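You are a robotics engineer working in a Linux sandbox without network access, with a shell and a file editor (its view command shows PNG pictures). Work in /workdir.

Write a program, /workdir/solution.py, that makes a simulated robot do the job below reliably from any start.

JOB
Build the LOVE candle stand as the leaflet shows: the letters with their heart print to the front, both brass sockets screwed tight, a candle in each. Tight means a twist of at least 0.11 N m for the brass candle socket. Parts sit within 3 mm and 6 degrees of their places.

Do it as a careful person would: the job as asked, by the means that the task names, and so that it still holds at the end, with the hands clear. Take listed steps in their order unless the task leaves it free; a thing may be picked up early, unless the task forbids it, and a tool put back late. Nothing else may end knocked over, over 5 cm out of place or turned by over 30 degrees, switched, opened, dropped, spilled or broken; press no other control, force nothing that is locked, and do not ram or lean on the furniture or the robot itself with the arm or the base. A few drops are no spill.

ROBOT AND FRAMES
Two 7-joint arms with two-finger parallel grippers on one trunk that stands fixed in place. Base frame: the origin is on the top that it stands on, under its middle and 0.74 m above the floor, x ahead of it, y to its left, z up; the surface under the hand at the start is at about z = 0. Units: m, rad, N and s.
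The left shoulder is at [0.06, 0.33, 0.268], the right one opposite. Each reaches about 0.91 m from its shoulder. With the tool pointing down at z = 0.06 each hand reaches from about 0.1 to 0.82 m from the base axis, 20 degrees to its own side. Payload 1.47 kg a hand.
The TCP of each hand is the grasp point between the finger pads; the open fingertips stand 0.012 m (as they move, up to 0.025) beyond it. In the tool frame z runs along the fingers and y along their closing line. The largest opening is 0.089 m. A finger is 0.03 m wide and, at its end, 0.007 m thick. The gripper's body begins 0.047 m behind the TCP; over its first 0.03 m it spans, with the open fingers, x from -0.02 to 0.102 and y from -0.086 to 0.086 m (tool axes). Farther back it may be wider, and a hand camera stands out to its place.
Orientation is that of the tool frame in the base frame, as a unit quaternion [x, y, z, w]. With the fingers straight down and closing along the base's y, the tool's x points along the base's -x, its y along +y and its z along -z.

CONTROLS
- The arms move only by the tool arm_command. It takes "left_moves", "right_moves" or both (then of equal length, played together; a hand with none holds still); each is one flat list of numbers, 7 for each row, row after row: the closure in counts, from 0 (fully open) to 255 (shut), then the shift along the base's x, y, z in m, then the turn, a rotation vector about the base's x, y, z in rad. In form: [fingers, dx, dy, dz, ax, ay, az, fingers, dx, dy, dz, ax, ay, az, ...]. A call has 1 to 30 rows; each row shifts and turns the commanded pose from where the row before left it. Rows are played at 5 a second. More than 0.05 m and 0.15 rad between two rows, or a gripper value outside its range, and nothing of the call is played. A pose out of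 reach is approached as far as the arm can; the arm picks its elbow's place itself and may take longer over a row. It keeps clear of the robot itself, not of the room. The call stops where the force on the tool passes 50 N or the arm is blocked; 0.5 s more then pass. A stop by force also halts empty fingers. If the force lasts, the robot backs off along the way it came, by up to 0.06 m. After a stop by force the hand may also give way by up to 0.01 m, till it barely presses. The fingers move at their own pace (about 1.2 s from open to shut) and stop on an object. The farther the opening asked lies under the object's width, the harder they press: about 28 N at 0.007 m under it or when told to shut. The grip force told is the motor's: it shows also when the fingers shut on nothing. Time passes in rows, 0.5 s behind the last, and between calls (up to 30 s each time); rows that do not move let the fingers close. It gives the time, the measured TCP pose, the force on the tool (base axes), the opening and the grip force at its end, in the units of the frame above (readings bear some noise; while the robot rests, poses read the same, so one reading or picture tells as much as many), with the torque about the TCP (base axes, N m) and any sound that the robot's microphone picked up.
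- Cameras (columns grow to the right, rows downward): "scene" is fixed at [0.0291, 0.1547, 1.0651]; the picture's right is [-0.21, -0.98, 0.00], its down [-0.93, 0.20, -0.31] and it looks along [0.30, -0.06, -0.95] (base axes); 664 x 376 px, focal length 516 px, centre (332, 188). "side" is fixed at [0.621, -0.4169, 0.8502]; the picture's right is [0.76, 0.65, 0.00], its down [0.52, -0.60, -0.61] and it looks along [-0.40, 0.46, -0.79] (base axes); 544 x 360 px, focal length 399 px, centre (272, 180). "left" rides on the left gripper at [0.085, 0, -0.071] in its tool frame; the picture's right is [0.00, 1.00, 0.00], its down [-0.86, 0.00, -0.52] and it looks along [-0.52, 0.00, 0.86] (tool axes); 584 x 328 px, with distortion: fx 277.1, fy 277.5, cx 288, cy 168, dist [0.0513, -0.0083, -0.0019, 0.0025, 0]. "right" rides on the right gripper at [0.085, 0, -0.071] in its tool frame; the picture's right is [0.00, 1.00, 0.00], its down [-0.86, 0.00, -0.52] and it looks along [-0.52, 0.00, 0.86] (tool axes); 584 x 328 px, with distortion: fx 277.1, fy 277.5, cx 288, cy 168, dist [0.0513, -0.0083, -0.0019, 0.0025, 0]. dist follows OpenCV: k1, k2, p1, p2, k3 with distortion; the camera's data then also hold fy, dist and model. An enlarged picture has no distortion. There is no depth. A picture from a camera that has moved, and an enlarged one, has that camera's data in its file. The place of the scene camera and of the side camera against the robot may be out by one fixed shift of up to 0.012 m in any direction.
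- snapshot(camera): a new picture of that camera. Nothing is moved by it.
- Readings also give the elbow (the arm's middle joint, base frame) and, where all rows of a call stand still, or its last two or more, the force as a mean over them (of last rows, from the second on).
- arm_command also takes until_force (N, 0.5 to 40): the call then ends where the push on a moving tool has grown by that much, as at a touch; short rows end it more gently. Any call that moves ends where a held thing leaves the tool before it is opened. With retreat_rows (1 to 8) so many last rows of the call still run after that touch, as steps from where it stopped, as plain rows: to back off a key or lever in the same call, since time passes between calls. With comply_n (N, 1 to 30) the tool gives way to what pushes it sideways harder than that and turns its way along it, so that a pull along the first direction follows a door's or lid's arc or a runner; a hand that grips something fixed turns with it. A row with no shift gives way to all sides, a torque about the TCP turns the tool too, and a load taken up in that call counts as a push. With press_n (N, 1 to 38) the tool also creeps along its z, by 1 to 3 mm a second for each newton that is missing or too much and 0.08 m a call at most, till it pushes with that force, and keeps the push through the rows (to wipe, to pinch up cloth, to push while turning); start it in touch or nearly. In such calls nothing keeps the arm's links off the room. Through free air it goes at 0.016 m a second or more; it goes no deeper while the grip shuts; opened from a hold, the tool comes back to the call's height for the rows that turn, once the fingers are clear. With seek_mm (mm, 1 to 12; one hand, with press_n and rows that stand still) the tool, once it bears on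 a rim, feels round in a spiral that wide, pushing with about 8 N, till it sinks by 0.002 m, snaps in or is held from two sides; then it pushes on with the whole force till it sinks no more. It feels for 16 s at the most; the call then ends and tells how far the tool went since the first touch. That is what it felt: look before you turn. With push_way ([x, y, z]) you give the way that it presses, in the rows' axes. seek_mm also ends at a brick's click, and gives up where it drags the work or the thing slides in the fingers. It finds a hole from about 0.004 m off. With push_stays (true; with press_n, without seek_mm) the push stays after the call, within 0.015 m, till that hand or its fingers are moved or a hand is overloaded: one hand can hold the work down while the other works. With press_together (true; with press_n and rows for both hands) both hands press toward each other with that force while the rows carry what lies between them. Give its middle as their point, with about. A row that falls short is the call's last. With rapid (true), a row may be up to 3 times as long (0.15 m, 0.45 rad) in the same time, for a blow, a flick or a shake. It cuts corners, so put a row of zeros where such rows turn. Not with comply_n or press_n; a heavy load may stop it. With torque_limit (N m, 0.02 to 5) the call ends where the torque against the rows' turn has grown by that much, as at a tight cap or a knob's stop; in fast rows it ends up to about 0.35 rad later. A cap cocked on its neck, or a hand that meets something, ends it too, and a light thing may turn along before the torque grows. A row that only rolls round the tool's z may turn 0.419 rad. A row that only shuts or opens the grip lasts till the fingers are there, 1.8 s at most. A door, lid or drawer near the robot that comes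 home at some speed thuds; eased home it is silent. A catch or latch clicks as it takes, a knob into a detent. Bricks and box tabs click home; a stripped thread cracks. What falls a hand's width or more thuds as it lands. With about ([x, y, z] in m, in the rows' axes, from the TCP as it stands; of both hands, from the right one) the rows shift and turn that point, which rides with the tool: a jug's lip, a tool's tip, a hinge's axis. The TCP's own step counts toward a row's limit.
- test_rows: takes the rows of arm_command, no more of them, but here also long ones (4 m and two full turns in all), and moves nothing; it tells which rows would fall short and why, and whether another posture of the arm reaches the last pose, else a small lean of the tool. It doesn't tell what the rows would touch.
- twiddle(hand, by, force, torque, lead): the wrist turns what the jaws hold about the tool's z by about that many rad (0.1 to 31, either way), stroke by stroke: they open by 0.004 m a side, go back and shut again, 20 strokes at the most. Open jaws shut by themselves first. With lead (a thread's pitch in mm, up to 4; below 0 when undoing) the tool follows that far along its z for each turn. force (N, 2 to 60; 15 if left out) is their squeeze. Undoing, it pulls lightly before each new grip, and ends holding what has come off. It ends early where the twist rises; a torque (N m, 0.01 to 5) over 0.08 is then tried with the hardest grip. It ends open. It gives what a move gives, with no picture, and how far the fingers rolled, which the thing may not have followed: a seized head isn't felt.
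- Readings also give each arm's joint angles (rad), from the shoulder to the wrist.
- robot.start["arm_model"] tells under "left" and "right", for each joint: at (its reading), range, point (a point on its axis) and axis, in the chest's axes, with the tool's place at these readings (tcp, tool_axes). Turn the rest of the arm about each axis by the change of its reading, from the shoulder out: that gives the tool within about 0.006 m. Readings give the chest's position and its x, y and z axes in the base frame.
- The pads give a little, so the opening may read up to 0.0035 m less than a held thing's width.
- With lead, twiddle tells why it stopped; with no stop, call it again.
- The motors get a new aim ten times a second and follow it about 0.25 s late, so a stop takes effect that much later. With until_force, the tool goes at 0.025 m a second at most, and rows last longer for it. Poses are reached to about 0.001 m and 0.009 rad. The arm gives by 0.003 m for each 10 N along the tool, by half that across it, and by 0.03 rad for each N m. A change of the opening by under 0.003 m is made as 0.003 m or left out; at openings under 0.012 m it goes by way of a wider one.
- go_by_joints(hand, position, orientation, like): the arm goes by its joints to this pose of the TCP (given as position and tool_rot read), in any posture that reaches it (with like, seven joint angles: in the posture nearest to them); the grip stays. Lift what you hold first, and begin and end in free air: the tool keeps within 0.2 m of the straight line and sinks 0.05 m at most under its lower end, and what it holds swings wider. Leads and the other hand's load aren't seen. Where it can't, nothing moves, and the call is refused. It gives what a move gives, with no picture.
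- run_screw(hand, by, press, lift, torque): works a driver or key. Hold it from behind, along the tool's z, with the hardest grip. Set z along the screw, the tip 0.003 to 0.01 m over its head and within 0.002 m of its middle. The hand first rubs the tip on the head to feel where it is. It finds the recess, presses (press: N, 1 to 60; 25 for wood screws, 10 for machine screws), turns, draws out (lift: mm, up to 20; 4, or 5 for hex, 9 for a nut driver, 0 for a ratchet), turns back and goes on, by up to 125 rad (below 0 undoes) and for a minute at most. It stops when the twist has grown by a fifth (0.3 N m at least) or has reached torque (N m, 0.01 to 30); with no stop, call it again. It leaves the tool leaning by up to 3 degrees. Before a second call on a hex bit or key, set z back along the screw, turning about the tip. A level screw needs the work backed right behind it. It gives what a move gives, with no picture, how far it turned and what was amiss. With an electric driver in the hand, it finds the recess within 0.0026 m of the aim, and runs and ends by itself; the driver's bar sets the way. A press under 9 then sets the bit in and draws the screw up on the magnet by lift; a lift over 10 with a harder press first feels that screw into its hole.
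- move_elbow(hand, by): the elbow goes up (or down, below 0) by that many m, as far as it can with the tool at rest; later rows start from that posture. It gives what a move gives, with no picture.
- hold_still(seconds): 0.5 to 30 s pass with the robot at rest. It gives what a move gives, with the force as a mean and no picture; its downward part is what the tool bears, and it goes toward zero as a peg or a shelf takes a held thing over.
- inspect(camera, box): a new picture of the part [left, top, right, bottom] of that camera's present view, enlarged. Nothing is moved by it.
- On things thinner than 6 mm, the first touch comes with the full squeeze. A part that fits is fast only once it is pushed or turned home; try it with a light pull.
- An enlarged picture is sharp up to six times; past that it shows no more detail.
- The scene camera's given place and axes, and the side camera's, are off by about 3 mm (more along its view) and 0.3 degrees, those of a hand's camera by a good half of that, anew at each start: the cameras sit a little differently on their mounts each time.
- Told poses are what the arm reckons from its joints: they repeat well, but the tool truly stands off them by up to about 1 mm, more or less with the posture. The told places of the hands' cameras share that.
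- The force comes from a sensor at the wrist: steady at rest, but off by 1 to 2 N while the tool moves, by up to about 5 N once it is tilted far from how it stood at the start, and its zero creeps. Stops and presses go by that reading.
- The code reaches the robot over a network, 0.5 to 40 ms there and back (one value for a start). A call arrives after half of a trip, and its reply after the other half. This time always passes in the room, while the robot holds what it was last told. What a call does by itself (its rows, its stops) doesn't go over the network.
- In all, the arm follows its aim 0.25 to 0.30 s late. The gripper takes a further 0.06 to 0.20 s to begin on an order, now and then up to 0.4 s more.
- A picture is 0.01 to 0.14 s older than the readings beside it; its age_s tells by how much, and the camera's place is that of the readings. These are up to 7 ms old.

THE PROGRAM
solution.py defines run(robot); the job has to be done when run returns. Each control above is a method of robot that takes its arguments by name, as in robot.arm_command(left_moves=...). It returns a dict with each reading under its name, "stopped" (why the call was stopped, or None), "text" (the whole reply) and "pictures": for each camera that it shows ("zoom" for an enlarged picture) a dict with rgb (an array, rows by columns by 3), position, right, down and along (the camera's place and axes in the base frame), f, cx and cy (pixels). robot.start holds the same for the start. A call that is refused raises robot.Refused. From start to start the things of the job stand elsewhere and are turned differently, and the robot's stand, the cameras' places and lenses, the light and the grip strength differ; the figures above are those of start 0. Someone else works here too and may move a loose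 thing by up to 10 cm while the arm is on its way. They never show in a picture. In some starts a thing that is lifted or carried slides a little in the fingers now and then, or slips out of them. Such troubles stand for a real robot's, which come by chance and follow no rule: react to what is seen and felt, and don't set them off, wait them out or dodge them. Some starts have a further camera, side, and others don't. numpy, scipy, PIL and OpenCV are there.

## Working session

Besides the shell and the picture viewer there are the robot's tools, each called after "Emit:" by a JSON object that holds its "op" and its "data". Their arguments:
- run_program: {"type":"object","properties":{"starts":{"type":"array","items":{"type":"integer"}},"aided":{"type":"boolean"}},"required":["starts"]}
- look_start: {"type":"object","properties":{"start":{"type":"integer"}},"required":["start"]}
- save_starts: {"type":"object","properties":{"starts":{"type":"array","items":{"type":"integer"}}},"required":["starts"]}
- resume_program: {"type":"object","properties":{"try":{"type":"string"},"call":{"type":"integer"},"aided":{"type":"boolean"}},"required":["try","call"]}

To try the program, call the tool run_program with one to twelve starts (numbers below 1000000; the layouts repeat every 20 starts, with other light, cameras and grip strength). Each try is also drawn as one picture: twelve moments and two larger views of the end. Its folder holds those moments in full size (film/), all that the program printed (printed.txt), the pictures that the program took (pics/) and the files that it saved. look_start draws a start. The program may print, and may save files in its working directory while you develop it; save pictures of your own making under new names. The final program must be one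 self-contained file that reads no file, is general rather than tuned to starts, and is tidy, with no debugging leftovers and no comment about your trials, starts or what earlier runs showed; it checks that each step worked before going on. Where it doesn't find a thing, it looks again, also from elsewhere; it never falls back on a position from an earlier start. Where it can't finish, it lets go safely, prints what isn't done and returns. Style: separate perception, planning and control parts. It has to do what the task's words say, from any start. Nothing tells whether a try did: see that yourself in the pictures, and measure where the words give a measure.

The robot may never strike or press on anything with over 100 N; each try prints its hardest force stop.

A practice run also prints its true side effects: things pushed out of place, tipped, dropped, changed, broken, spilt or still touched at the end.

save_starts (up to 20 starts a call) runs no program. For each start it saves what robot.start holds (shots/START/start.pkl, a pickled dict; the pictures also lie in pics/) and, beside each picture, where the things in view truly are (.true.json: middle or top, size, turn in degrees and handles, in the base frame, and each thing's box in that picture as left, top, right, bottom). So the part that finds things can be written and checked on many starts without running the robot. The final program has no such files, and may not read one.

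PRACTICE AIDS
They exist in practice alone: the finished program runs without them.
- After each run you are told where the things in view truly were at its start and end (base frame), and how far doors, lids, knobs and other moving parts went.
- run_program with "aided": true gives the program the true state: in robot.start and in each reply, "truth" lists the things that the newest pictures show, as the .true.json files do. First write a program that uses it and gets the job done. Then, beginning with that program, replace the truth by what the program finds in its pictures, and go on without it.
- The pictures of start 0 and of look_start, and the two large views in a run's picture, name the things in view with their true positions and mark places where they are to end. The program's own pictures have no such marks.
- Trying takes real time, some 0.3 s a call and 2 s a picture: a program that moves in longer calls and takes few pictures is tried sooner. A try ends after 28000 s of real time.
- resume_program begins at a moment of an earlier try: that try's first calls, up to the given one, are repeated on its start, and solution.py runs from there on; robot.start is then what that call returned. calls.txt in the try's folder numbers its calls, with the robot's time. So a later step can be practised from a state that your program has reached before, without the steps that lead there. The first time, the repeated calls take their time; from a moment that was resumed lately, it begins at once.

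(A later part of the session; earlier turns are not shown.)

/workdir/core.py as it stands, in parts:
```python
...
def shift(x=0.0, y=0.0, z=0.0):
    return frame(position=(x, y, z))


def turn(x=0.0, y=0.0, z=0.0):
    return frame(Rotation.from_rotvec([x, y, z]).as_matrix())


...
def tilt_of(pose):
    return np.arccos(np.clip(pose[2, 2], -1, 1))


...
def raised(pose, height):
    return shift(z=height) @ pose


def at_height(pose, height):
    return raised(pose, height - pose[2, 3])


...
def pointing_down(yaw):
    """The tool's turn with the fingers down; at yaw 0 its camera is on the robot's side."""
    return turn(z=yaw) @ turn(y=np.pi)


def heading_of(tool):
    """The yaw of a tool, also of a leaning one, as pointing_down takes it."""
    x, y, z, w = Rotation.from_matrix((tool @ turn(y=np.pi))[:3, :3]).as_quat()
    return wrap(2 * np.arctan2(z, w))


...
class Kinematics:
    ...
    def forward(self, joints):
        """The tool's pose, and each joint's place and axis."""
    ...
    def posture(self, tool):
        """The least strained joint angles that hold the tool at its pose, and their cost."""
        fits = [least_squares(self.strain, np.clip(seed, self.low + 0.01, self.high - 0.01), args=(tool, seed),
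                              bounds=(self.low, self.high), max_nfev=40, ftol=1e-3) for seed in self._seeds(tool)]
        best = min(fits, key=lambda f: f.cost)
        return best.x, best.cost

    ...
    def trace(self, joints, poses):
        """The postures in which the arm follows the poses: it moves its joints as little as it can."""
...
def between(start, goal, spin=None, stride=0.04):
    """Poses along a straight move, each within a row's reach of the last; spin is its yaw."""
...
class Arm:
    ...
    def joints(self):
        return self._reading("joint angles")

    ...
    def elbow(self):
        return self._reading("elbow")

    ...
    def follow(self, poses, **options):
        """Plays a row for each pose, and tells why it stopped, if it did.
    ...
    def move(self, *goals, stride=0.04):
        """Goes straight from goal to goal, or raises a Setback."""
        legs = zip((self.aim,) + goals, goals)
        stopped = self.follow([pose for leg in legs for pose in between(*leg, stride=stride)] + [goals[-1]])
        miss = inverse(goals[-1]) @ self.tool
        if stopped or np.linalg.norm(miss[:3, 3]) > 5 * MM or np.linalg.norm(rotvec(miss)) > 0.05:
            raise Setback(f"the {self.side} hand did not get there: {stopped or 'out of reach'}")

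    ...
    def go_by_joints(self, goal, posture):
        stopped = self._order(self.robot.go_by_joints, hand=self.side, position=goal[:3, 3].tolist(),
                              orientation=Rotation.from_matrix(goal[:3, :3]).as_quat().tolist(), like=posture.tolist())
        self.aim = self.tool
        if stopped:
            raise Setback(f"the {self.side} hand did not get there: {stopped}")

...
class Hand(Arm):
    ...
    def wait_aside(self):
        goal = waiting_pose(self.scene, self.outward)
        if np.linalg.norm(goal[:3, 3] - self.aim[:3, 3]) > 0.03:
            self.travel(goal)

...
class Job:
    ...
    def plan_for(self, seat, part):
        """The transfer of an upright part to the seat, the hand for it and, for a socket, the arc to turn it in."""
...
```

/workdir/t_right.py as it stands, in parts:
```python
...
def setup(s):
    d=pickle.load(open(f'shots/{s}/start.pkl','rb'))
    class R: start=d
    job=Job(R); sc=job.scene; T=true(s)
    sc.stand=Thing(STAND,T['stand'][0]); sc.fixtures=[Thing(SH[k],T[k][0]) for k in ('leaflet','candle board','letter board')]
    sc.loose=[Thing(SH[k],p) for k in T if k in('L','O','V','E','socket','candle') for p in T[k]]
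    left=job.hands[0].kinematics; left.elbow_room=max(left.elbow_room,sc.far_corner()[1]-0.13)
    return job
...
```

View /workdir/runs/016_start113/film.png

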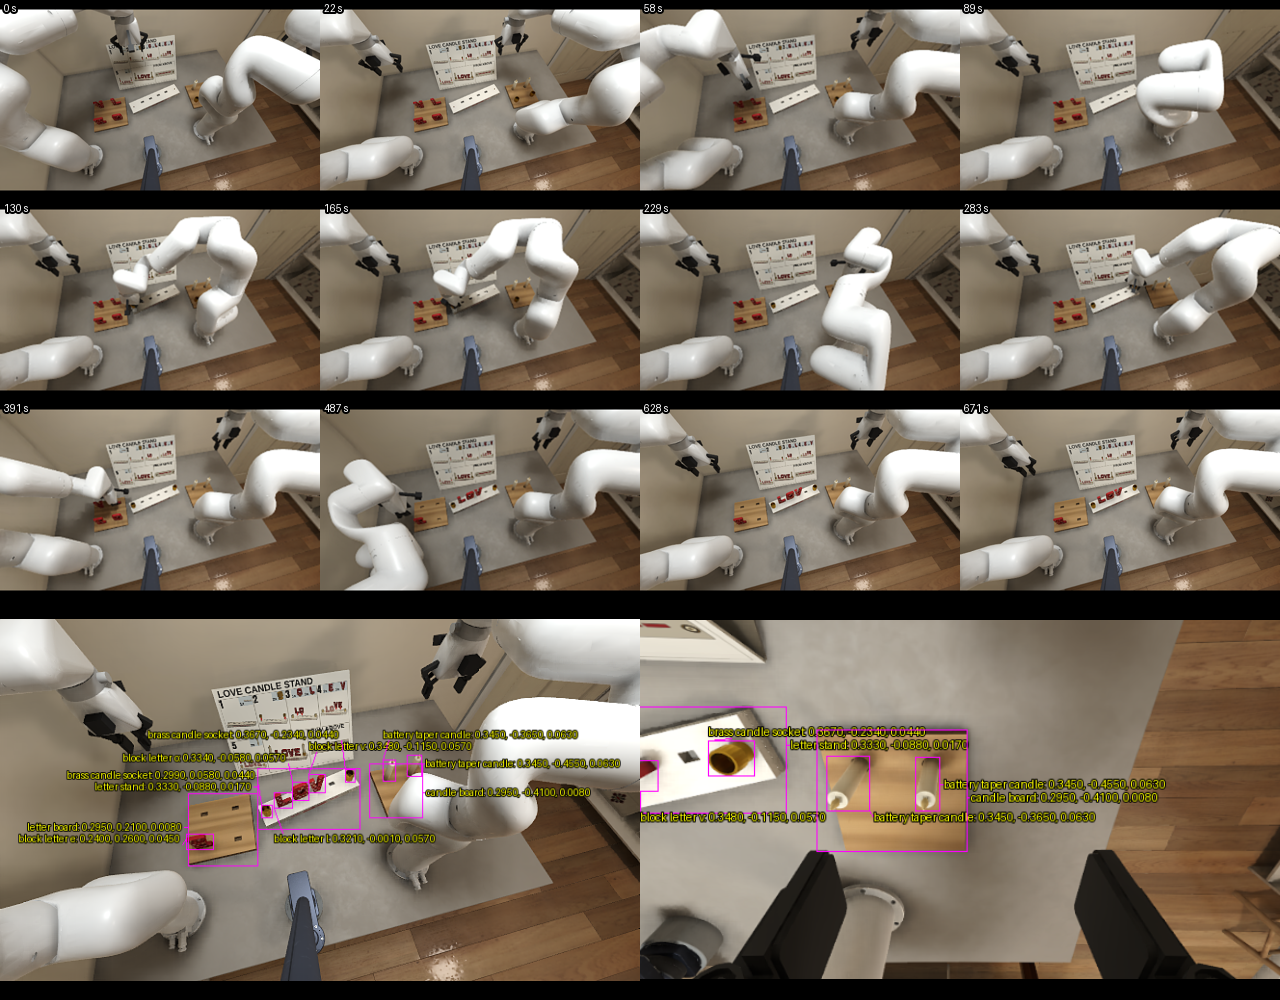

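```bash
cd /workdir && cat > t_near.py <<'E'
from t_right import *
def one(s):
    job=setup(s); sc=job.scene; o=f'{s:2d} room {job.hands[0].kinematics.elbow_room:.2f}'
    for seat in SEATS:
        parts=[p for p in sc.loose if p.shape is seat.shape]
        pl,h,part,arc=min((job.plan_for(seat,p) for p in parts),key=lambda p:p[0].cost)
        K=h.kinematics; T=pl.source@pl.grasp.tool; q=K.posture(T)[0]
        path=K.trace(q,between(T,raised(T,0.16),stride=0.01)); E=[K.forward(j)[1][3,1] for j in path]
        if path[:,3].max()>2.9 or pl.cost>2: o+=f'\n    {seat.name[:9]:9} {h.side[0]} c{pl.cost:.1f} at {T[:2,3].round(2)} lean {np.pi-tilt_of(T):.2f} h{np.degrees(heading_of(T)):.0f} q{q.round(2)} j4max {path[:,3].max():.2f} ey {min(E):.2f}..{max(E):.2f}'
        sc.loose.remove(part); sc.filled.append(seat)
    return o
if __name__=='__main__':
    with Pool(2) as p:
        for o in p.imap(one,[int(a) for a in sys.argv[1:]] or range(20)): print(o,flush=True)
E
OMP_NUM_THREADS=1 python t_near.py 13 14 2 8 1 4
cp solution.py shim.py
cat > solution.py <<'E'
import sys; sys.path.insert(0,'/workdir')
from t_right import *
def run(robot):
    j13=setup(13); sc=j13.scene
    for seat in SEATS[:5]:
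        sc.loose.remove([p for p in sc.loose if p.shape is seat.shape][0]); sc.filled.append(seat)
    pl,h,part,arc=j13.plan_for(SEATS[5],[p for p in sc.loose if p.shape.name=='E'][0])
    T=pl.source@pl.grasp.tool
    job=Job(robot); H=job.hands[0]; K=H.kinematics; K.elbow_room=1
    job.hands[1].wait_aside()
    def trial(T,q):
        top=at_height(T,0.22); last=K.trace(q,between(T,top))[-1]
        H.go_by_joints(top,last); print('want',q.round(2),'top',last.round(2),H.joints)
        for z in np.arange(0.205,0.055,-0.015):
            P=at_height(T,z); pred=K.trace(H.joints,[P])[-1]; t=H.readings['time_s']
            H.follow([P]); print(f'{z:.3f}',H.joints.round(2),'ey',H.elbow[1].round(2),'off',(H.joints-pred).round(2) if np.abs(H.joints-pred).max()>0.03 else '',f'{H.readings["time_s"]-t:.1f}',[l[:200] for l in H.readings['text'].split('\n') if 'hand' in l and 'allow' not in l])
        H.move(at_height(T,0.25))
    trial(T,K.posture(T)[0])
    T2=shift(0.24,0.26,0.055)@pointing_down(-np.pi/2)@turn(y=0.5)
    trial(T2,K.posture(T2)[0])
    T2=shift(0.24,0.26,0.055)@pointing_down(np.pi/2)@turn(y=0.5)
    trial(T2,K.posture(T2)[0])
E
```

```text
13 room 0.37
    socket by r c0.5 at [ 0.27 -0.47] lean 0.00 h44 q[-1.28 -0.48  0.87  2.98  0.68  0.59  1.32] j4max 2.98 ey -0.22..-0.12
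    socket by r c3.0 at [ 0.25 -0.35] lean 0.00 h-143 q[-0.69 -0.88  0.96  3.14  0.96  0.88 -1.33] j4max 3.14 ey -0.17..-0.12
    letter O  l c0.5 at [0.24 0.16] lean 0.00 h90 q[ 0.04 -0.57  0.91  2.98  0.74  0.68 -1.32] j4max 2.98 ey 0.29..0.31
    letter E  l c1.9 at [0.24 0.26] lean 0.00 h90 q[-0.43 -1.28  1.23  3.1   1.21  1.3  -1.96] j4max 3.10 ey 0.15..0.17
14 room 0.37
    socket by r c0.4 at [ 0.3  -0.45] lean 0.00 h133 q[-0.16 -0.31 -0.39  2.96 -0.25  0.49  0.52] j4max 2.96 ey -0.34..-0.32
    socket by r c0.9 at [ 0.3  -0.36] lean 0.00 h43 q[-0.84 -0.55  0.93  3.    0.77  0.64  1.74] j4max 3.00 ey -0.21..-0.15
    letter O  l c0.4 at [0.24 0.14] lean 0.00 h92 q[ 0.18 -0.46  0.77  2.96  0.58  0.6  -1.13] j4max 2.96 ey 0.31..0.34
    letter E  l c1.8 at [0.24 0.24] lean 0.00 h92 q[-0.4  -1.35  1.27  3.08  1.26  1.37 -1.88] j4max 3.08 ey 0.15..0.17
 2 room 0.40
    socket by r c0.5 at [ 0.29 -0.41] lean 0.00 h141 q[-1.07 -0.52  0.94  2.98  0.75  0.63 -0.17] j4max 2.98 ey -0.21..-0.13
    socket by r c0.9 at [ 0.28 -0.32] lean 0.00 h51 q[-0.74 -0.74  1.07  3.03  0.97  0.8   1.64] j4max 3.03 ey -0.17..-0.14
    letter O  l c0.9 at [0.24 0.21] lean 0.00 h97 q[-0.18 -0.83  1.06  3.03  0.98  0.89 -1.51] j4max 3.03 ey 0.25..0.26
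    letter V  l c0.4 at [0.34 0.32] lean 0.00 h97 q[ 0.07 -0.28 -0.04  2.91 -0.02  0.5  -1.4 ] j4max 2.91 ey 0.33..0.34
    letter E  l c2.3 at [0.23 0.31] lean 0.25 h-83 q[-0.43 -1.34  1.32  3.09  1.06  1.3   1.38] j4max 3.09 ey 0.13..0.17
 8 room 0.48
    socket by r c0.6 at [ 0.27 -0.2 ] lean 0.00 h15 q[-0.48 -0.99  1.33  2.93  1.2   1.05  2.63] j4max 2.93 ey -0.19..-0.17
    socket by r c1.1 at [ 0.28 -0.3 ] lean 0.00 h144 q[-0.61 -0.79  1.08  3.05  1.01  0.84  0.13] j4max 3.05 ey -0.18..-0.16
    letter O  l c2.1 at [0.24 0.31] lean 0.50 h90 q[-0.95 -0.72  0.7   3.09  0.99  1.18 -2.66] j4max 3.09 ey 0.12..0.18
    letter E  l c1.6 at [0.24 0.41] lean 0.25 h90 q[-1.02 -0.59  0.53  3.04  0.65  0.89 -2.65] j4max 3.04 ey 0.14..0.21
 1 room 0.46
    socket by r c1.5 at [ 0.25 -0.26] lean 0.00 h-135 q[-0.48 -1.1   1.22  3.08  1.19  1.12 -1.2 ] j4max 3.08 ey -0.17..-0.16
    socket by r c3.3 at [ 0.25 -0.36] lean 0.00 h135 q[-0.69 -0.88  0.94  3.15  0.95  0.88  0.08] j4max 3.15 ey -0.17..-0.12
    letter O  l c1.5 at [0.24 0.28] lean 0.50 h69 q[-0.49 -0.5   0.37  3.03  0.72  1.02 -2.65] j4max 3.03 ey 0.22..0.27
    letter E  l c1.1 at [0.27 0.38] lean 0.25 h69 q[-0.59 -0.42  0.27  2.97  0.42  0.79 -2.62] j4max 2.97 ey 0.22..0.28
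 4 room 0.47
    socket by r c0.7 at [ 0.3  -0.35] lean 0.00 h144 q[-0.74 -0.51  0.86  3.    0.7   0.61  0.07] j4max 3.00 ey -0.22..-0.17
    socket by r c0.7 at [ 0.29 -0.26] lean 0.00 h-126 q[-0.46 -0.59  0.99  3.    0.84  0.68 -1.22] j4max 3.00 ey -0.23..-0.21
    letter O  l c1.9 at [0.24 0.3 ] lean 0.50 h-100 q[ 0.33 -0.56  0.39  3.1  -0.33  0.83  2.28] j4max 3.10 ey 0.35..0.41
    letter E  l c1.7 at [0.26 0.4 ] lean 0.00 h-100 q[-0.89 -0.76  0.84  3.1   0.81  0.79  0.56] j4max 3.10 ey 0.11..0.17
```

Emit:
{"op": "run_program", "data": {"starts": [0], "aided": true}}

```text
start 0: the program crashed; ended at 0 s after 0 calls; force stops 0; side effects: none; picture: runs/017_start0/film.png
truly, at the start (base frame, m): letter stand middle [0.326, 0.118, 0.017], turned -79.0 degrees; block letter l middle [0.403, 0.401, 0.045], turned -85.0 degrees; block letter o middle [0.294, 0.39, 0.045], turned -85.0 degrees; block letter v middle [0.394, 0.501, 0.045], turned -85.0 degrees; block letter e middle [0.284, 0.491, 0.045], turned -85.0 degrees; battery taper candle middle [0.43, -0.219, 0.063], turned -123.0 degrees; battery taper candle middle [0.381, -0.295, 0.063], turned -123.0 degrees; brass candle socket middle [0.35, -0.168, 0.032], turned -123.0 degrees; brass candle socket middle [0.301, -0.243, 0.032], turned -123.0 degrees; letter board middle [0.344, 0.446, 0.008], turned -85.0 degrees; candle board middle [0.363, -0.23, 0.008], turned -123.0 degrees; leaflet middle [0.618, 0.061, 0.133], turned -92.0 degrees
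truly, at the end (base frame, m): letter stand middle [0.326, 0.118, 0.017], turned -79.0 degrees; block letter l middle [0.403, 0.401, 0.045], turned -85.0 degrees; block letter o middle [0.294, 0.39, 0.045], turned -85.0 degrees; block letter v middle [0.394, 0.501, 0.045], turned -85.0 degrees; block letter e middle [0.284, 0.491, 0.045], turned -85.0 degrees; battery taper candle middle [0.43, -0.219, 0.063], turned -123.0 degrees; battery taper candle middle [0.381, -0.295, 0.063], turned -123.0 degrees; brass candle socket middle [0.35, -0.168, 0.032], turned -123.0 degrees; brass candle socket middle [0.301, -0.243, 0.032], turned -123.0 degrees; letter board middle [0.344, 0.446, 0.008], turned -85.0 degrees; candle board middle [0.363, -0.23, 0.008], turned -123.0 degrees; leaflet middle [0.618, 0.061, 0.133], turned -92.0 degrees
Traceback (most recent call last):
  File "solution.py", line 4, in run
    j13=setup(13); sc=j13.scene
  File "/workdir/t_right.py", line 5, in setup
    d=pickle.load(open(f'shots/{s}/start.pkl','rb'))
                  ~~~~^^^^^^^^^^^^^^^^^^^^^^^^^^^^^
FileNotFoundError: [Errno 2] No such file or directory: 'shots/13/start.pkl'
```

```bash
cd /workdir && sed -i "s#f'shots/#f'/workdir/shots/#" t_right.py && sed -i "s#f'shots/#f'/workdir/shots/#" m5.py && grep -n "shots" m5.py | head -3; cat > t_lean.py <<'E'
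from t_right import *
job=setup(13); K=job.hands[0].kinematics
for P in ((0.24,0.26),(0.231,0.306),(0.24,0.41)):
  for h in (-np.pi/2,np.pi/2):
    for lean in (0,0.25,0.5,0.7,0.9):
        T=shift(*P,0.06)@pointing_down(h)@turn(y=lean); q,c=K.posture(T); pts=K.forward(q)[1]
        print(P,f'h{np.degrees(h):.0f} lean{lean} c{c:.1f}',q.round(2),'elbow',pts[3].round(2),'wrist',pts[5].round(2))
E
python t_lean.py
```

```text
7:            for t in json.load(open(f'/workdir/shots/{s}/pics/000_{c}.true.json'))['things']: T[(t['name'],tuple(t['centre']))]=t
13:        d=pickle.load(open(f'/workdir/shots/{s}/start.pkl','rb')); c=geo.Cam(d['pictures']['scene'])
20:    d=pickle.load(open('shots/0/start.pkl','rb'))
(0.24, 0.26) h-90 lean0 c1.5 [-0.43 -1.3   1.2   3.1   1.19  1.32  1.18] elbow [-0.17  0.17  0.36] wrist [0.17 0.23 0.31]
(0.24, 0.26) h-90 lean0.25 c0.7 [-0.38 -1.3   1.35  3.    1.06  1.28  1.4 ] elbow [-0.18  0.18  0.36] wrist [0.17 0.19 0.3 ]
(0.24, 0.26) h-90 lean0.5 c0.2 [ 0.52 -0.36  0.24  2.95 -0.36  0.92  2.57] elbow [0.01 0.35 0.56] wrist [0.2  0.2  0.31]
(0.24, 0.26) h-90 lean0.7 c0.1 [ 0.01 -0.23  0.88  2.84 -0.33  1.02  2.65] elbow [0.02 0.29 0.56] wrist [0.2  0.15 0.29]
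(0.24, 0.26) h-90 lean0.9 c0.4 [-0.68 -0.48  1.71  2.72 -0.07  1.09  2.49] elbow [-0.02  0.2   0.52] wrist [0.19 0.1  0.26]
(0.24, 0.26) h90 lean0 c1.5 [-0.43 -1.3   1.2   3.1   1.19  1.32 -1.96] elbow [-0.17  0.17  0.36] wrist [0.17 0.23 0.31]
(0.24, 0.26) h90 lean0.25 c2.1 [-0.51 -1.11  0.96  3.15  1.19  1.24 -2.19] elbow [-0.14  0.17  0.43] wrist [0.18 0.28 0.31]
(0.24, 0.26) h90 lean0.5 c1.9 [-0.72 -0.86  0.78  3.14  1.17  1.23 -2.49] elbow [-0.06  0.17  0.49] wrist [0.19 0.33 0.31]
(0.24, 0.26) h90 lean0.7 c1.3 [-0.76 -0.53  0.53  3.1   1.06  1.14 -2.68] elbow [-0.    0.24  0.54] wrist [0.21 0.37 0.29]
(0.24, 0.26) h90 lean0.9 c0.9 [-0.12 -0.25 -0.38  3.04  0.83  1.02 -2.74] elbow [0.03 0.35 0.56] wrist [0.21 0.41 0.27]
(0.231, 0.306) h-90 lean0 c3.8 [-0.58 -1.48  1.21  3.16  1.21  1.47  0.97] elbow [-0.16  0.13  0.31] wrist [0.17 0.26 0.31]
(0.231, 0.306) h-90 lean0.25 c1.7 [-0.36 -1.35  1.3   3.12  1.05  1.28  1.29] elbow [-0.19  0.18  0.34] wrist [0.16 0.22 0.29]
(0.231, 0.306) h-90 lean0.5 c1.2 [ 0.32 -0.55  0.36  3.09 -0.29  0.89  2.39] elbow [-0.05  0.35  0.54] wrist [0.18 0.24 0.3 ]
(0.231, 0.306) h-90 lean0.7 c0.3 [ 0.37 -0.32  0.41  2.97 -0.45  1.01  2.65] elbow [0.01 0.33 0.56] wrist [0.2  0.2  0.29]
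(0.231, 0.306) h-90 lean0.9 c0.3 [-0.47 -0.32  1.4   2.87 -0.29  1.06  2.62] elbow [0.01 0.25 0.55] wrist [0.19 0.15 0.27]
(0.231, 0.306) h90 lean0 c3.8 [-0.58 -1.48  1.21  3.16  1.21  1.47 -2.17] elbow [-0.16  0.13  0.31] wrist [0.17 0.26 0.31]
(0.231, 0.306) h90 lean0.25 c3.7 [-0.85 -1.29  1.04  3.16  1.21  1.47 -2.47] elbow [-0.09  0.09  0.38] wrist [0.18 0.31 0.31]
(0.231, 0.306) h90 lean0.5 c1.6 [-0.9  -0.76  0.66  3.12  0.98  1.2  -2.64] elbow [-0.02  0.17  0.51] wrist [0.19 0.37 0.31]
(0.231, 0.306) h90 lean0.7 c1.0 [-0.62 -0.42  0.07  3.06  0.72  1.05 -2.67] elbow [0.   0.29 0.56] wrist [0.2  0.41 0.29]
(0.231, 0.306) h90 lean0.9 c0.6 [-0.27 -0.19 -0.45  2.96  0.65  1.1  -2.79] elbow [0.05 0.35 0.56] wrist [0.2  0.45 0.27]
(0.24, 0.41) h-90 lean0 c1.9 [-0.85 -0.83  0.7   3.15  0.71  0.83  0.71] elbow [-0.04  0.16  0.49] wrist [0.19 0.35 0.31]
(0.24, 0.41) h-90 lean0.25 c4.1 [-0.86 -1.31  1.31  3.16  1.14  1.12  0.75] elbow [-0.08  0.08  0.36] wrist [0.19 0.3  0.29]
(0.24, 0.41) h-90 lean0.5 c8.4 [ 0.44 -0.74 -0.53  3.16 -1.07  1.03  2.37] elbow [-0.08  0.42  0.51] wrist [0.19 0.34 0.3 ]
(0.24, 0.41) h-90 lean0.7 c1.7 [ 0.21 -0.5   0.03  3.14 -0.88  0.92  2.5 ] elbow [-0.03  0.35  0.55] wrist [0.19 0.3  0.29]
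(0.24, 0.41) h-90 lean0.9 c1.0 [-0.05 -0.29  0.51  3.06 -0.83  0.97  2.7 ] elbow [0.02 0.3  0.56] wrist [0.21 0.26 0.27]
(0.24, 0.41) h90 lean0 c1.9 [-0.85 -0.83  0.71  3.15  0.71  0.83 -2.43] elbow [-0.04  0.16  0.49] wrist [0.19 0.35 0.31]
(0.24, 0.41) h90 lean0.25 c0.8 [-1.03 -0.6   0.53  3.04  0.65  0.9  -2.65] elbow [0.02 0.21 0.54] wrist [0.2  0.41 0.32]
(0.24, 0.41) h90 lean0.5 c0.1 [-0.59 -0.32 -0.19  2.92  0.37  0.93 -2.61] elbow [0.02 0.31 0.56] wrist [0.2  0.47 0.31]
(0.24, 0.41) h90 lean0.7 c0.3 [-0.49 -0.13 -0.39  2.8   0.44  1.07 -2.77] elbow [0.06 0.35 0.56] wrist [0.21 0.51 0.29]
(0.24, 0.41) h90 lean0.9 c2.1 [ 0.1   0.16 -1.04  2.65  0.6   1.31 -3.  ] elbow [0.14 0.37 0.55] wrist [0.23 0.56 0.27]
```

Emit:
{"op": "run_program", "data": {"starts": [0], "aided": true}}

```text
start 0: the program crashed; ended at 6 s after 3 calls; force stops 0; side effects: none; picture: runs/018_start0/film.png
truly, at the start (base frame, m): letter stand middle [0.326, 0.118, 0.017], turned -79.0 degrees; block letter l middle [0.403, 0.401, 0.045], turned -85.0 degrees; block letter o middle [0.294, 0.39, 0.045], turned -85.0 degrees; block letter v middle [0.394, 0.501, 0.045], turned -85.0 degrees; block letter e middle [0.284, 0.491, 0.045], turned -85.0 degrees; battery taper candle middle [0.43, -0.219, 0.063], turned -123.0 degrees; battery taper candle middle [0.381, -0.295, 0.063], turned -123.0 degrees; brass candle socket middle [0.35, -0.168, 0.032], turned -123.0 degrees; brass candle socket middle [0.301, -0.243, 0.032], turned -123.0 degrees; letter board middle [0.344, 0.446, 0.008], turned -85.0 degrees; candle board middle [0.363, -0.23, 0.008], turned -123.0 degrees; leaflet middle [0.618, 0.061, 0.133], turned -92.0 degrees
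truly, at the end (base frame, m): letter stand middle [0.326, 0.118, 0.017], turned -79.0 degrees; block letter l middle [0.403, 0.401, 0.045], turned -85.0 degrees; block letter o middle [0.294, 0.39, 0.045], turned -85.0 degrees; block letter v middle [0.394, 0.501, 0.045], turned -85.0 degrees; block letter e middle [0.284, 0.491, 0.045], turned -85.0 degrees; battery taper candle middle [0.43, -0.219, 0.063], turned -123.0 degrees; battery taper candle middle [0.381, -0.295, 0.063], turned -123.0 degrees; brass candle socket middle [0.35, -0.168, 0.032], turned -123.0 degrees; brass candle socket middle [0.301, -0.243, 0.032], turned -123.0 degrees; candle board middle [0.363, -0.23, 0.008], turned -123.0 degrees; letter board middle [0.344, 0.446, 0.008], turned -85.0 degrees; leaflet middle [0.618, 0.061, 0.133], turned -92.0 degrees
Traceback (most recent call last):
  File "solution.py", line 18, in run
    trial(T,K.posture(T)[0])
    ~~~~~^^^^^^^^^^^^^^^^^^^
  File "solution.py", line 13, in trial
    H.go_by_joints(top,last); print('want',q.round(2),'top',last.round(2),H.joints)
    ~~~~~~~~~~~~~~^^^^^^^^^^
  File "/workdir/core.py", line 1222, in go_by_joints
    stopped = self._order(self.robot.go_by_joints, hand=self.side, position=goal[:3, 3].tolist(),
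  File "/workdir/core.py", line 1175, in _order
    raise Setback(f"the robot refused a move: {refusal}") from None
core.Setback: the robot refused a move: it found no way there; nothing moved
```

```bash
cd /workdir && cp shim.py solution.py && wc -l src/*.py && cat src/a_geometry.py src/b_shapes.py
```

```text
  110 src/a_geometry.py
  279 src/b_shapes.py
  179 src/c_vision.py
  223 src/d_finder.py
  319 src/e_planning.py
  131 src/g_control.py
  277 src/h_skills.py
  164 src/i_survey.py
  116 src/j_job.py
 1798 total
"""Builds the LOVE candle stand: two brass sockets, four letters, two candles.

The file has five parts: geometry (frames and the parts' shapes), perception,
planning, control, and the job that ties them together. Poses are 4 x 4
matrices in the robot's base frame; units are m, rad and N.
"""
import collections
import dataclasses
import functools
import itertools

import cv2
import numpy as np
from scipy.optimize import least_squares
from scipy.spatial import ConvexHull, KDTree
from scipy.spatial.transform import Rotation

# =============================================================================
# Geometry: frames
# =============================================================================

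MM = 0.001
UP = np.array([0.0, 0.0, 1.0])


def frame(rotation=np.eye(3), position=(0, 0, 0)):
    pose = np.eye(4)
    pose[:3, :3], pose[:3, 3] = rotation, position
    return pose


def shift(x=0.0, y=0.0, z=0.0):
    return frame(position=(x, y, z))


def turn(x=0.0, y=0.0, z=0.0):
    return frame(Rotation.from_rotvec([x, y, z]).as_matrix())


def nudge(step):
    """The pose made of a shift (first three numbers) and a rotation vector; also for rows of such steps."""
    step = np.asarray(step, float)
    pose = np.zeros(step.shape[:-1] + (4, 4))
    pose[..., :3, :3] = Rotation.from_rotvec(step[..., 3:]).as_matrix()
    pose[..., :3, 3], pose[..., 3, 3] = step[..., :3], 1
    return pose


def placed(x, y, z, yaw=0.0):
    return shift(x, y, z) @ turn(z=yaw)


def inverse(pose):
    return frame(pose[:3, :3].T, -pose[:3, :3].T @ pose[:3, 3])


def carry(pose, points):
    return np.asarray(points) @ pose[:3, :3].T + pose[:3, 3]


def rotvec(pose):
    return Rotation.from_matrix(pose[:3, :3]).as_rotvec()


def yaw_of(pose):
    return np.arctan2(pose[1, 0], pose[0, 0])


def tilt_of(pose):
    return np.arccos(np.clip(pose[2, 2], -1, 1))


def wrap(angle):
    return (angle + np.pi) % (2 * np.pi) - np.pi


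def unit(vectors):
    return vectors / (np.linalg.norm(vectors, axis=-1, keepdims=True) + 1e-12)


def raised(pose, height):
    return shift(z=height) @ pose


def at_height(pose, height):
    return raised(pose, height - pose[2, 3])


def midway(a, b, share):
    """The pose at that share of the way from a to b."""
    way = inverse(a) @ b
    return a @ nudge(share * np.r_[way[:3, 3], rotvec(way)])


def gap(a, b):
    """The level distance between two poses."""
    return np.linalg.norm(a[:2, 3] - b[:2, 3])


def pointing_down(yaw):
    """The tool's turn with the fingers down; at yaw 0 its camera is on the robot's side."""
    return turn(z=yaw) @ turn(y=np.pi)


def heading_of(tool):
    """The yaw of a tool, also of a leaning one, as pointing_down takes it."""
    x, y, z, w = Rotation.from_matrix((tool @ turn(y=np.pi))[:3, :3]).as_quat()
    return wrap(2 * np.arctan2(z, w))


# =============================================================================
# Geometry: the shapes of the parts
# =============================================================================

STAND_TOP, BOARD_TOP = 27 * MM, 15 * MM
STUD_X, STUD_HEIGHT, THREAD_LENGTH, THREAD_PITCH = 150 * MM, 7 * MM, 4.2 * MM, 1 * MM
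SLOT_X, SLOT_Y = {"L": -87 * MM, "O": -29 * MM, "V": 29 * MM, "E": 87 * MM}, 8 * MM
LETTER_HEIGHT, LETTER_THICKNESS, TENON = 72 * MM, 12 * MM, 11 * MM
SOCKET_HEIGHT, SOCKET_RADIUS, SOCKET_FLOOR = 34 * MM, 14.9 * MM, 12 * MM
CANDLE_BODY, CANDLE_HEIGHT, CANDLE_RADIUS = 98.2 * MM, 119 * MM, 10.5 * MM
CANDLE_HOLE_FLOOR = 3 * MM
FULL_OPENING = 88.7 * MM
UPRIGHT_SECTIONS = [turn(x=np.pi / 2), turn(y=np.pi / 2)]


class Solid:
    """A convex piece of a shape."""

    def __init__(self, corners):
        self.corners = np.asarray(corners, float)
        self.hull = ConvexHull(self.corners)
        self.planes = np.unique(self.hull.equations.round(6), axis=0)

    def hides(self, eye, points, margin):
        """Which of the points' lines of sight cross the piece, grown by the margin."""
        at_eye = self.planes[:, :3] @ eye + self.planes[:, 3] - margin
        rate = (points - eye) @ self.planes[:, :3].T
        crossing = -at_eye / np.where(np.abs(rate) < 1e-12, 1e-12, rate)
        enters = np.where(rate < 0, crossing, 0.0).max(axis=1)
        leaves = np.where(rate > 0, crossing, 1.0).min(axis=1)
        return enters < np.minimum(leaves, 1.0)

    def distance(self, points):
        return (points @ self.planes[:, :3].T + self.planes[:, 3]).max(axis=1)

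    def skin(self, spacing):
        """Points spread over its surface."""
        points = []
        for a, b, c in self.corners[self.hull.simplices]:
            n = int(max(np.linalg.norm(b - a), np.linalg.norm(c - a), np.linalg.norm(c - b)) / spacing) + 1
            i, j = np.triu_indices(n + 1)
            points.append(a + np.outer(i, b - a) / n + np.outer(n - j, c - a) / n)
        points = np.vstack(points)
        return points[np.unique(np.round(points / spacing * 1.5), axis=0, return_index=True)[1]]


class Shape:
    """A thing as the cameras see it.

    edges: sharp edges, as (points, tangents). walls: round walls about z, as (r0, z0, r1, z1).
    bends: faint edges, which show only in outline, as (points, tangents, normal, normal).
    sections: frames whose xy planes cut the shape where its colour is best read.
    """

    def __init__(self, name, colour, solids, edges=(), walls=(), bends=(), sections=(), grain=7 * MM):
        self.name, self.colour, self.sections, self.grain = name, colour, sections, grain
        self.edges, self.walls, self.bends = list(edges), walls, bends
        self.solids = [Solid(s) for s in solids]
        self.corners = np.vstack([s.corners for s in self.solids])
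        self.middle = (self.corners.min(axis=0) + self.corners.max(axis=0)) / 2
        self.radius = np.linalg.norm(self.corners - self.middle, axis=1).max()

    def skin(self):
        return np.vstack([s.skin(self.grain) for s in self.solids])

    def probes(self):
        """Points of its sections at which its colour should show, and points around at which it should not."""
        flat = np.random.default_rng(0).uniform(-2, 2, (9000, 3)) * (self.radius, self.radius, 0)
        points = np.stack([carry(section, flat) for section in self.sections], axis=1).reshape(-1, 3)
        outside = np.min([s.distance(points) for s in self.solids], axis=0) / self.radius
        return points[outside < 0][:48], points[(outside > 0.05) & (outside < 0.15)][:48]

    def hides(self, eye, points, margin):
        return np.any([s.hides(eye, points, margin) for s in self.solids], axis=0)

    def contour(self, eye):
        """Points and tangents of the edges that show from eye, all in the shape's own frame."""
        pieces = self.edges + [(p, t) for p, t, m, n in self.bends if (m @ (eye - p[0])) * (n @ (eye - p[0])) < 0]
        bearing, reach = np.arctan2(eye[1], eye[0]), np.hypot(eye[0], eye[1])
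        for r0, z0, r1, z1 in self.walls:
            radius_at_eye = r0 + (r1 - r0) * (eye[2] - z0) / (z1 - z0)
            if abs(radius_at_eye) < 0.95 * reach:
                for a in bearing + np.array([-1, 1]) * np.arccos(radius_at_eye / reach):
                    c, s = np.cos(a), np.sin(a)
                    pieces.append(line((r0 * c, r0 * s, z0), (r1 * c, r1 * s, z1)))
        points, tangents = (np.vstack(p) for p in zip(*pieces))
        shown = ~self.hides(eye, points, -0.1 * MM)
        return points[shown], tangents[shown]


def line(a, b, spacing=1.5 * MM):
    a, b = np.asarray(a, float), np.asarray(b, float)
    count = max(1, int(np.linalg.norm(b - a) / spacing))
    steps = (np.arange(count) + 1) / (count + 1)
    return a + steps[:, None] * (b - a), np.tile(unit(b - a), (count, 1))


def loop(corners, spacing=1.5 * MM):
    return [line(a, b, spacing) for a, b in zip(corners, np.roll(corners, -1, axis=0))]


def circle(radius, z, count=48):
    a = np.arange(count) * 2 * np.pi / count
    return np.c_[radius * np.cos(a), radius * np.sin(a), np.full(count, z)], np.c_[-np.sin(a), np.cos(a), 0 * a]


def rectangle(x, y, length, width):
    return np.array([(x + i * length / 2, y + j * width / 2, 0) for i, j in ((-1, -1), (1, -1), (1, 1), (-1, 1))])


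def block(xs, ys, zs):
    return np.array(list(itertools.product(xs, ys, zs)))


def drum(*rings):
    return np.vstack([circle(radius, z, 24)[0] for radius, z in rings])


def make_stand():
    """Origin: the middle of its top. x runs the way the word reads; the slots lie toward the back, +y."""
    a, b, c, d = rectangle(0, 0, 0.34, 0.08)
    edges = [line(a, b, 5 * MM), line(b, c), line(c, d, 5 * MM), line(d, a)]
    for x in SLOT_X.values():
        edges += loop(rectangle(x, SLOT_Y, 20.55 * MM, 12.55 * MM))
    return Shape("stand", "white", [block((-0.17, 0.17), (-0.04, 0.04), (-STAND_TOP, 0))], edges,
                 sections=[shift(z=-1 * MM)])


def make_board(name, side):
    """Origin: the middle of its top."""
    half = (-side / 2, side / 2)
    return Shape(name, "wood", [block(half, half, (-BOARD_TOP, 0))], loop(rectangle(0, 0, side, side), 6 * MM),
                 sections=[shift(z=-1 * MM)])


def make_leaflet():
    """Origin: the middle of the sheet's lower edge. It leans back toward +y."""
    sheet = np.array([(-0.21, 0, 0), (0.21, 0, 0), (0.21, 0.155, 0.265), (-0.21, 0.155, 0.265)])
    prop = [(-0.21, 0.193, 0), (0.21, 0.193, 0)]
    return Shape("leaflet", "paper", [np.vstack([sheet, prop])], loop(sheet, 10 * MM),
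                 sections=[shift(y=1 * MM) @ turn(x=np.arctan2(0.265, 0.155))], grain=15 * MM)


def make_letter(name, outline, pieces, hole=()):
    """Origin: the middle of the tenon's root. x runs as read, the print faces -y. Sizes in mm."""
    def face(corners, side):
        return np.array([(x * MM, side * LETTER_THICKNESS / 2, z * MM) for x, z in corners])

    tenon = [(-10, 0), (-10, -TENON / MM), (10, -TENON / MM), (10, 0)]
    outline = list(outline) + tenon
    edges = [e for side in (-1, 1) for ring in (outline, hole) if len(ring) for e in loop(face(ring, side))]
    front, back, bends = face(outline, -1), face(outline, 1), []
    normals = unit(np.cross((0, 1, 0), np.roll(front, -1, axis=0) - front))
    for a, b, m, n in zip(front, back, normals, np.roll(normals, 1, axis=0)):
        if m @ n < 0.7:
            edges.append(line(a, b))
        else:
            bends.append((*line(a, b), m, n))
    solids = [np.vstack([face(p, -1), face(p, 1)]) for p in list(pieces) + [tenon]]
    return Shape(name, "red", solids, edges, bends=bends, sections=UPRIGHT_SECTIONS[:1])


def make_letters():
    """Each outline runs from the tenon's right round to its left."""
    def bar(x0, x1, z0, z1):
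        return [(x0, z0), (x1, z0), (x1, z1), (x0, z1)]

    ring = [(x + 16 * np.cos(a), z + 16 * np.sin(a))
            for k, (x, z) in enumerate([(10, 16), (10, 56), (-10, 56), (-10, 16)])
            for a in (k - 1 + np.linspace(0, 1, 7)) * np.pi / 2]
    half_heart = [(7, 30), (13, 36.5), (15.8, 42), (15.8, 47), (13, 51), (8, 52.5), (3, 51)]
    heart = [(0, 22.5)] + half_heart + [(0, 47)] + [(-x, z) for x, z in half_heart[::-1]]
    return {
        "L": make_letter("L", [(24, 0), (24, 18), (-5, 18), (-5, 72), (-24, 72), (-24, 0)],
                         [bar(-24, 24, 0, 18), bar(-24, -5, 0, 72)]),
        "O": make_letter("O", ring[1:-1], [ring], heart),
        "V": make_letter("V", [(12, 0), (26, 72), (8, 72), (0, 23), (-8, 72), (-26, 72), (-12, 0)],
                         [[(s * 12, 0), (s * 26, 72), (s * 8, 72), (-s * 3.75, 0)] for s in (-1, 1)]),
        "E": make_letter("E", [(24, 0), (24, 16), (-6, 16), (-6, 28), (16, 28), (16, 44), (-6, 44), (-6, 56),
                               (24, 56), (24, 72), (-24, 72), (-24, 0)],
                         [bar(-24, -6, 0, 72), bar(-24, 24, 0, 16), bar(-24, 16, 28, 44), bar(-24, 24, 56, 72)]),
    }


def make_socket():
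    """Origin: the middle of its foot."""
    solids = [drum((SOCKET_RADIUS, 14 * MM), (SOCKET_RADIUS, 33 * MM), (14.5 * MM, SOCKET_HEIGHT)),
              drum((12.8 * MM, 0), (11 * MM, 14 * MM))]
    edges = [circle(14.5 * MM, SOCKET_HEIGHT), circle(11.8 * MM, SOCKET_HEIGHT), circle(12.8 * MM, 0)]
    walls = [(SOCKET_RADIUS, 15 * MM, SOCKET_RADIUS, 33 * MM)]
    return Shape("socket", "brass", solids, edges, walls, sections=UPRIGHT_SECTIONS)


def make_candle():
    """Origin: the middle of its foot."""
    flame = [(2 * MM, CANDLE_BODY), (4 * MM, 106.5 * MM), (0.6 * MM, CANDLE_HEIGHT)]
    solids = [drum((CANDLE_RADIUS, 0), (CANDLE_RADIUS, CANDLE_BODY)), drum(*flame)]
    edges = [circle(CANDLE_RADIUS, CANDLE_BODY), circle(CANDLE_RADIUS, 0)]
    walls = [(CANDLE_RADIUS, 0, CANDLE_RADIUS, CANDLE_BODY), flame[0] + flame[1], flame[1] + flame[2]]
    return Shape("candle", "ivory", solids, edges, walls, sections=UPRIGHT_SECTIONS)


def finger_reach(opening):
    """How far the fingertips stand beyond the TCP; they swing forward as they close."""
    return np.sqrt(0.055 ** 2 - (opening / 2 - 0.0089) ** 2) - 0.030


@functools.lru_cache(maxsize=None)
def make_hand(opening_mm, with_body=True):
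    """The fingers with their links, and the gripper's body, wrist and camera, in the tool frame."""
    half, tip = opening_mm * MM / 2, finger_reach(opening_mm * MM)

    def finger(side, *sections):
        return np.vstack([block((-x, x), (side * half, side * (half + y)), (tip - z,)) for x, y, z in sections])

    solids = [finger(s, (0.015, 0.008, 0), (0.015, 0.014, 0.010), (0.016, 0.016, 0.040)) for s in (-1, 1)]
    solids += [finger(s, (0.016, 0.016, 0.036), (0.018, 0.028, 0.046), (0.02, 0.044, 0.085)) for s in (-1, 1)]
    if with_body:
        solids += [block((-0.02, 0.02), (-half - 0.042, half + 0.042), (-0.077, -0.047)),
                   block((-0.04, 0.04), (-0.065, 0.065), (-0.18, -0.077)),
                   block((0.06, 0.125), (-0.025, 0.025), (-0.14, -0.058)),
                   drum((0.06, -0.18), (0.06, -0.30))]
    return Shape("hand", "black", solids)


COLUMN = Shape("column", "grey", [drum((0.055, 0), (0.055, 0.32))], grain=15 * MM)
STAND, LEAFLET, SOCKET, CANDLE, LETTERS = make_stand(), make_leaflet(), make_socket(), make_candle(), make_letters()
LETTER_BOARD, CANDLE_BOARD = make_board("letter board", 0.20), make_board("candle board", 0.18)
BOARDS = (LETTER_BOARD, CANDLE_BOARD)


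def grounded(shape, attitude):
    """The pose of a shape in this attitude, with its lowest point at height 0."""
    return raised(attitude, -carry(attitude, shape.corners)[:, 2].min())


def spread_over(shape, rest, places):
    """The resting pose with the shape's middle moved to each place, given as (x, y, ground, yaw)."""
    return nudge(np.c_[places[:, :3], np.outer(places[:, 3], UP)]) @ shift(*-carry(rest, shape.middle)[:2]) @ rest


def upright_rests(shape):
    """How a part stands upright: in its hole in a board, or on top of the ground."""
    sunk = shift(z=CANDLE_HOLE_FLOOR - BOARD_TOP if shape is CANDLE else 0.0)
    return [sunk] + [grounded(shape, np.eye(4))] * (shape is not SOCKET)


def fallen_rests(shape):
    """The other ways in which a part can come to rest: on any broad face of its hull."""
    if shape.walls:
        return [grounded(shape, turn(x=angle)) for angle in (np.pi / 2, np.pi)[:1 + (shape is SOCKET)]]
    hull, areas = ConvexHull(shape.corners), collections.Counter()
    for plane, (a, b, c) in zip(hull.equations, shape.corners[hull.simplices]):
        areas[tuple(plane[:3].round(3) + 0.0)] += np.linalg.norm(np.cross(b - a, c - a)) / 2
    downs = [normal for normal, area in areas.items() if area > 200 * MM ** 2 and normal[2] > -0.5]
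    return [grounded(shape, frame(Rotation.align_vectors([-UP], [down])[0].as_matrix())) for down in downs]


@dataclasses.dataclass(eq=False)
class Seat:
    """Where a part goes, in the stand's frame. Entry is the height at which it starts to go in."""

    name: str
    shape: Shape
    pose: np.ndarray
    entry: float


SEATS = (
    [Seat(f"socket by the {end}", SOCKET, shift(x), STUD_HEIGHT) for end, x in (("L", -STUD_X), ("E", STUD_X))]
    + [Seat(f"letter {name}", LETTERS[name], shift(SLOT_X[name], SLOT_Y), TENON) for name in "LOVE"]
    + [Seat(f"candle by the {end}", CANDLE, shift(x, 0, SOCKET_FLOOR), SOCKET_HEIGHT - SOCKET_FLOOR)
       for end, x in (("L", -STUD_X), ("E", STUD_X))]
)
"""The seats in the leaflet's order."""
```

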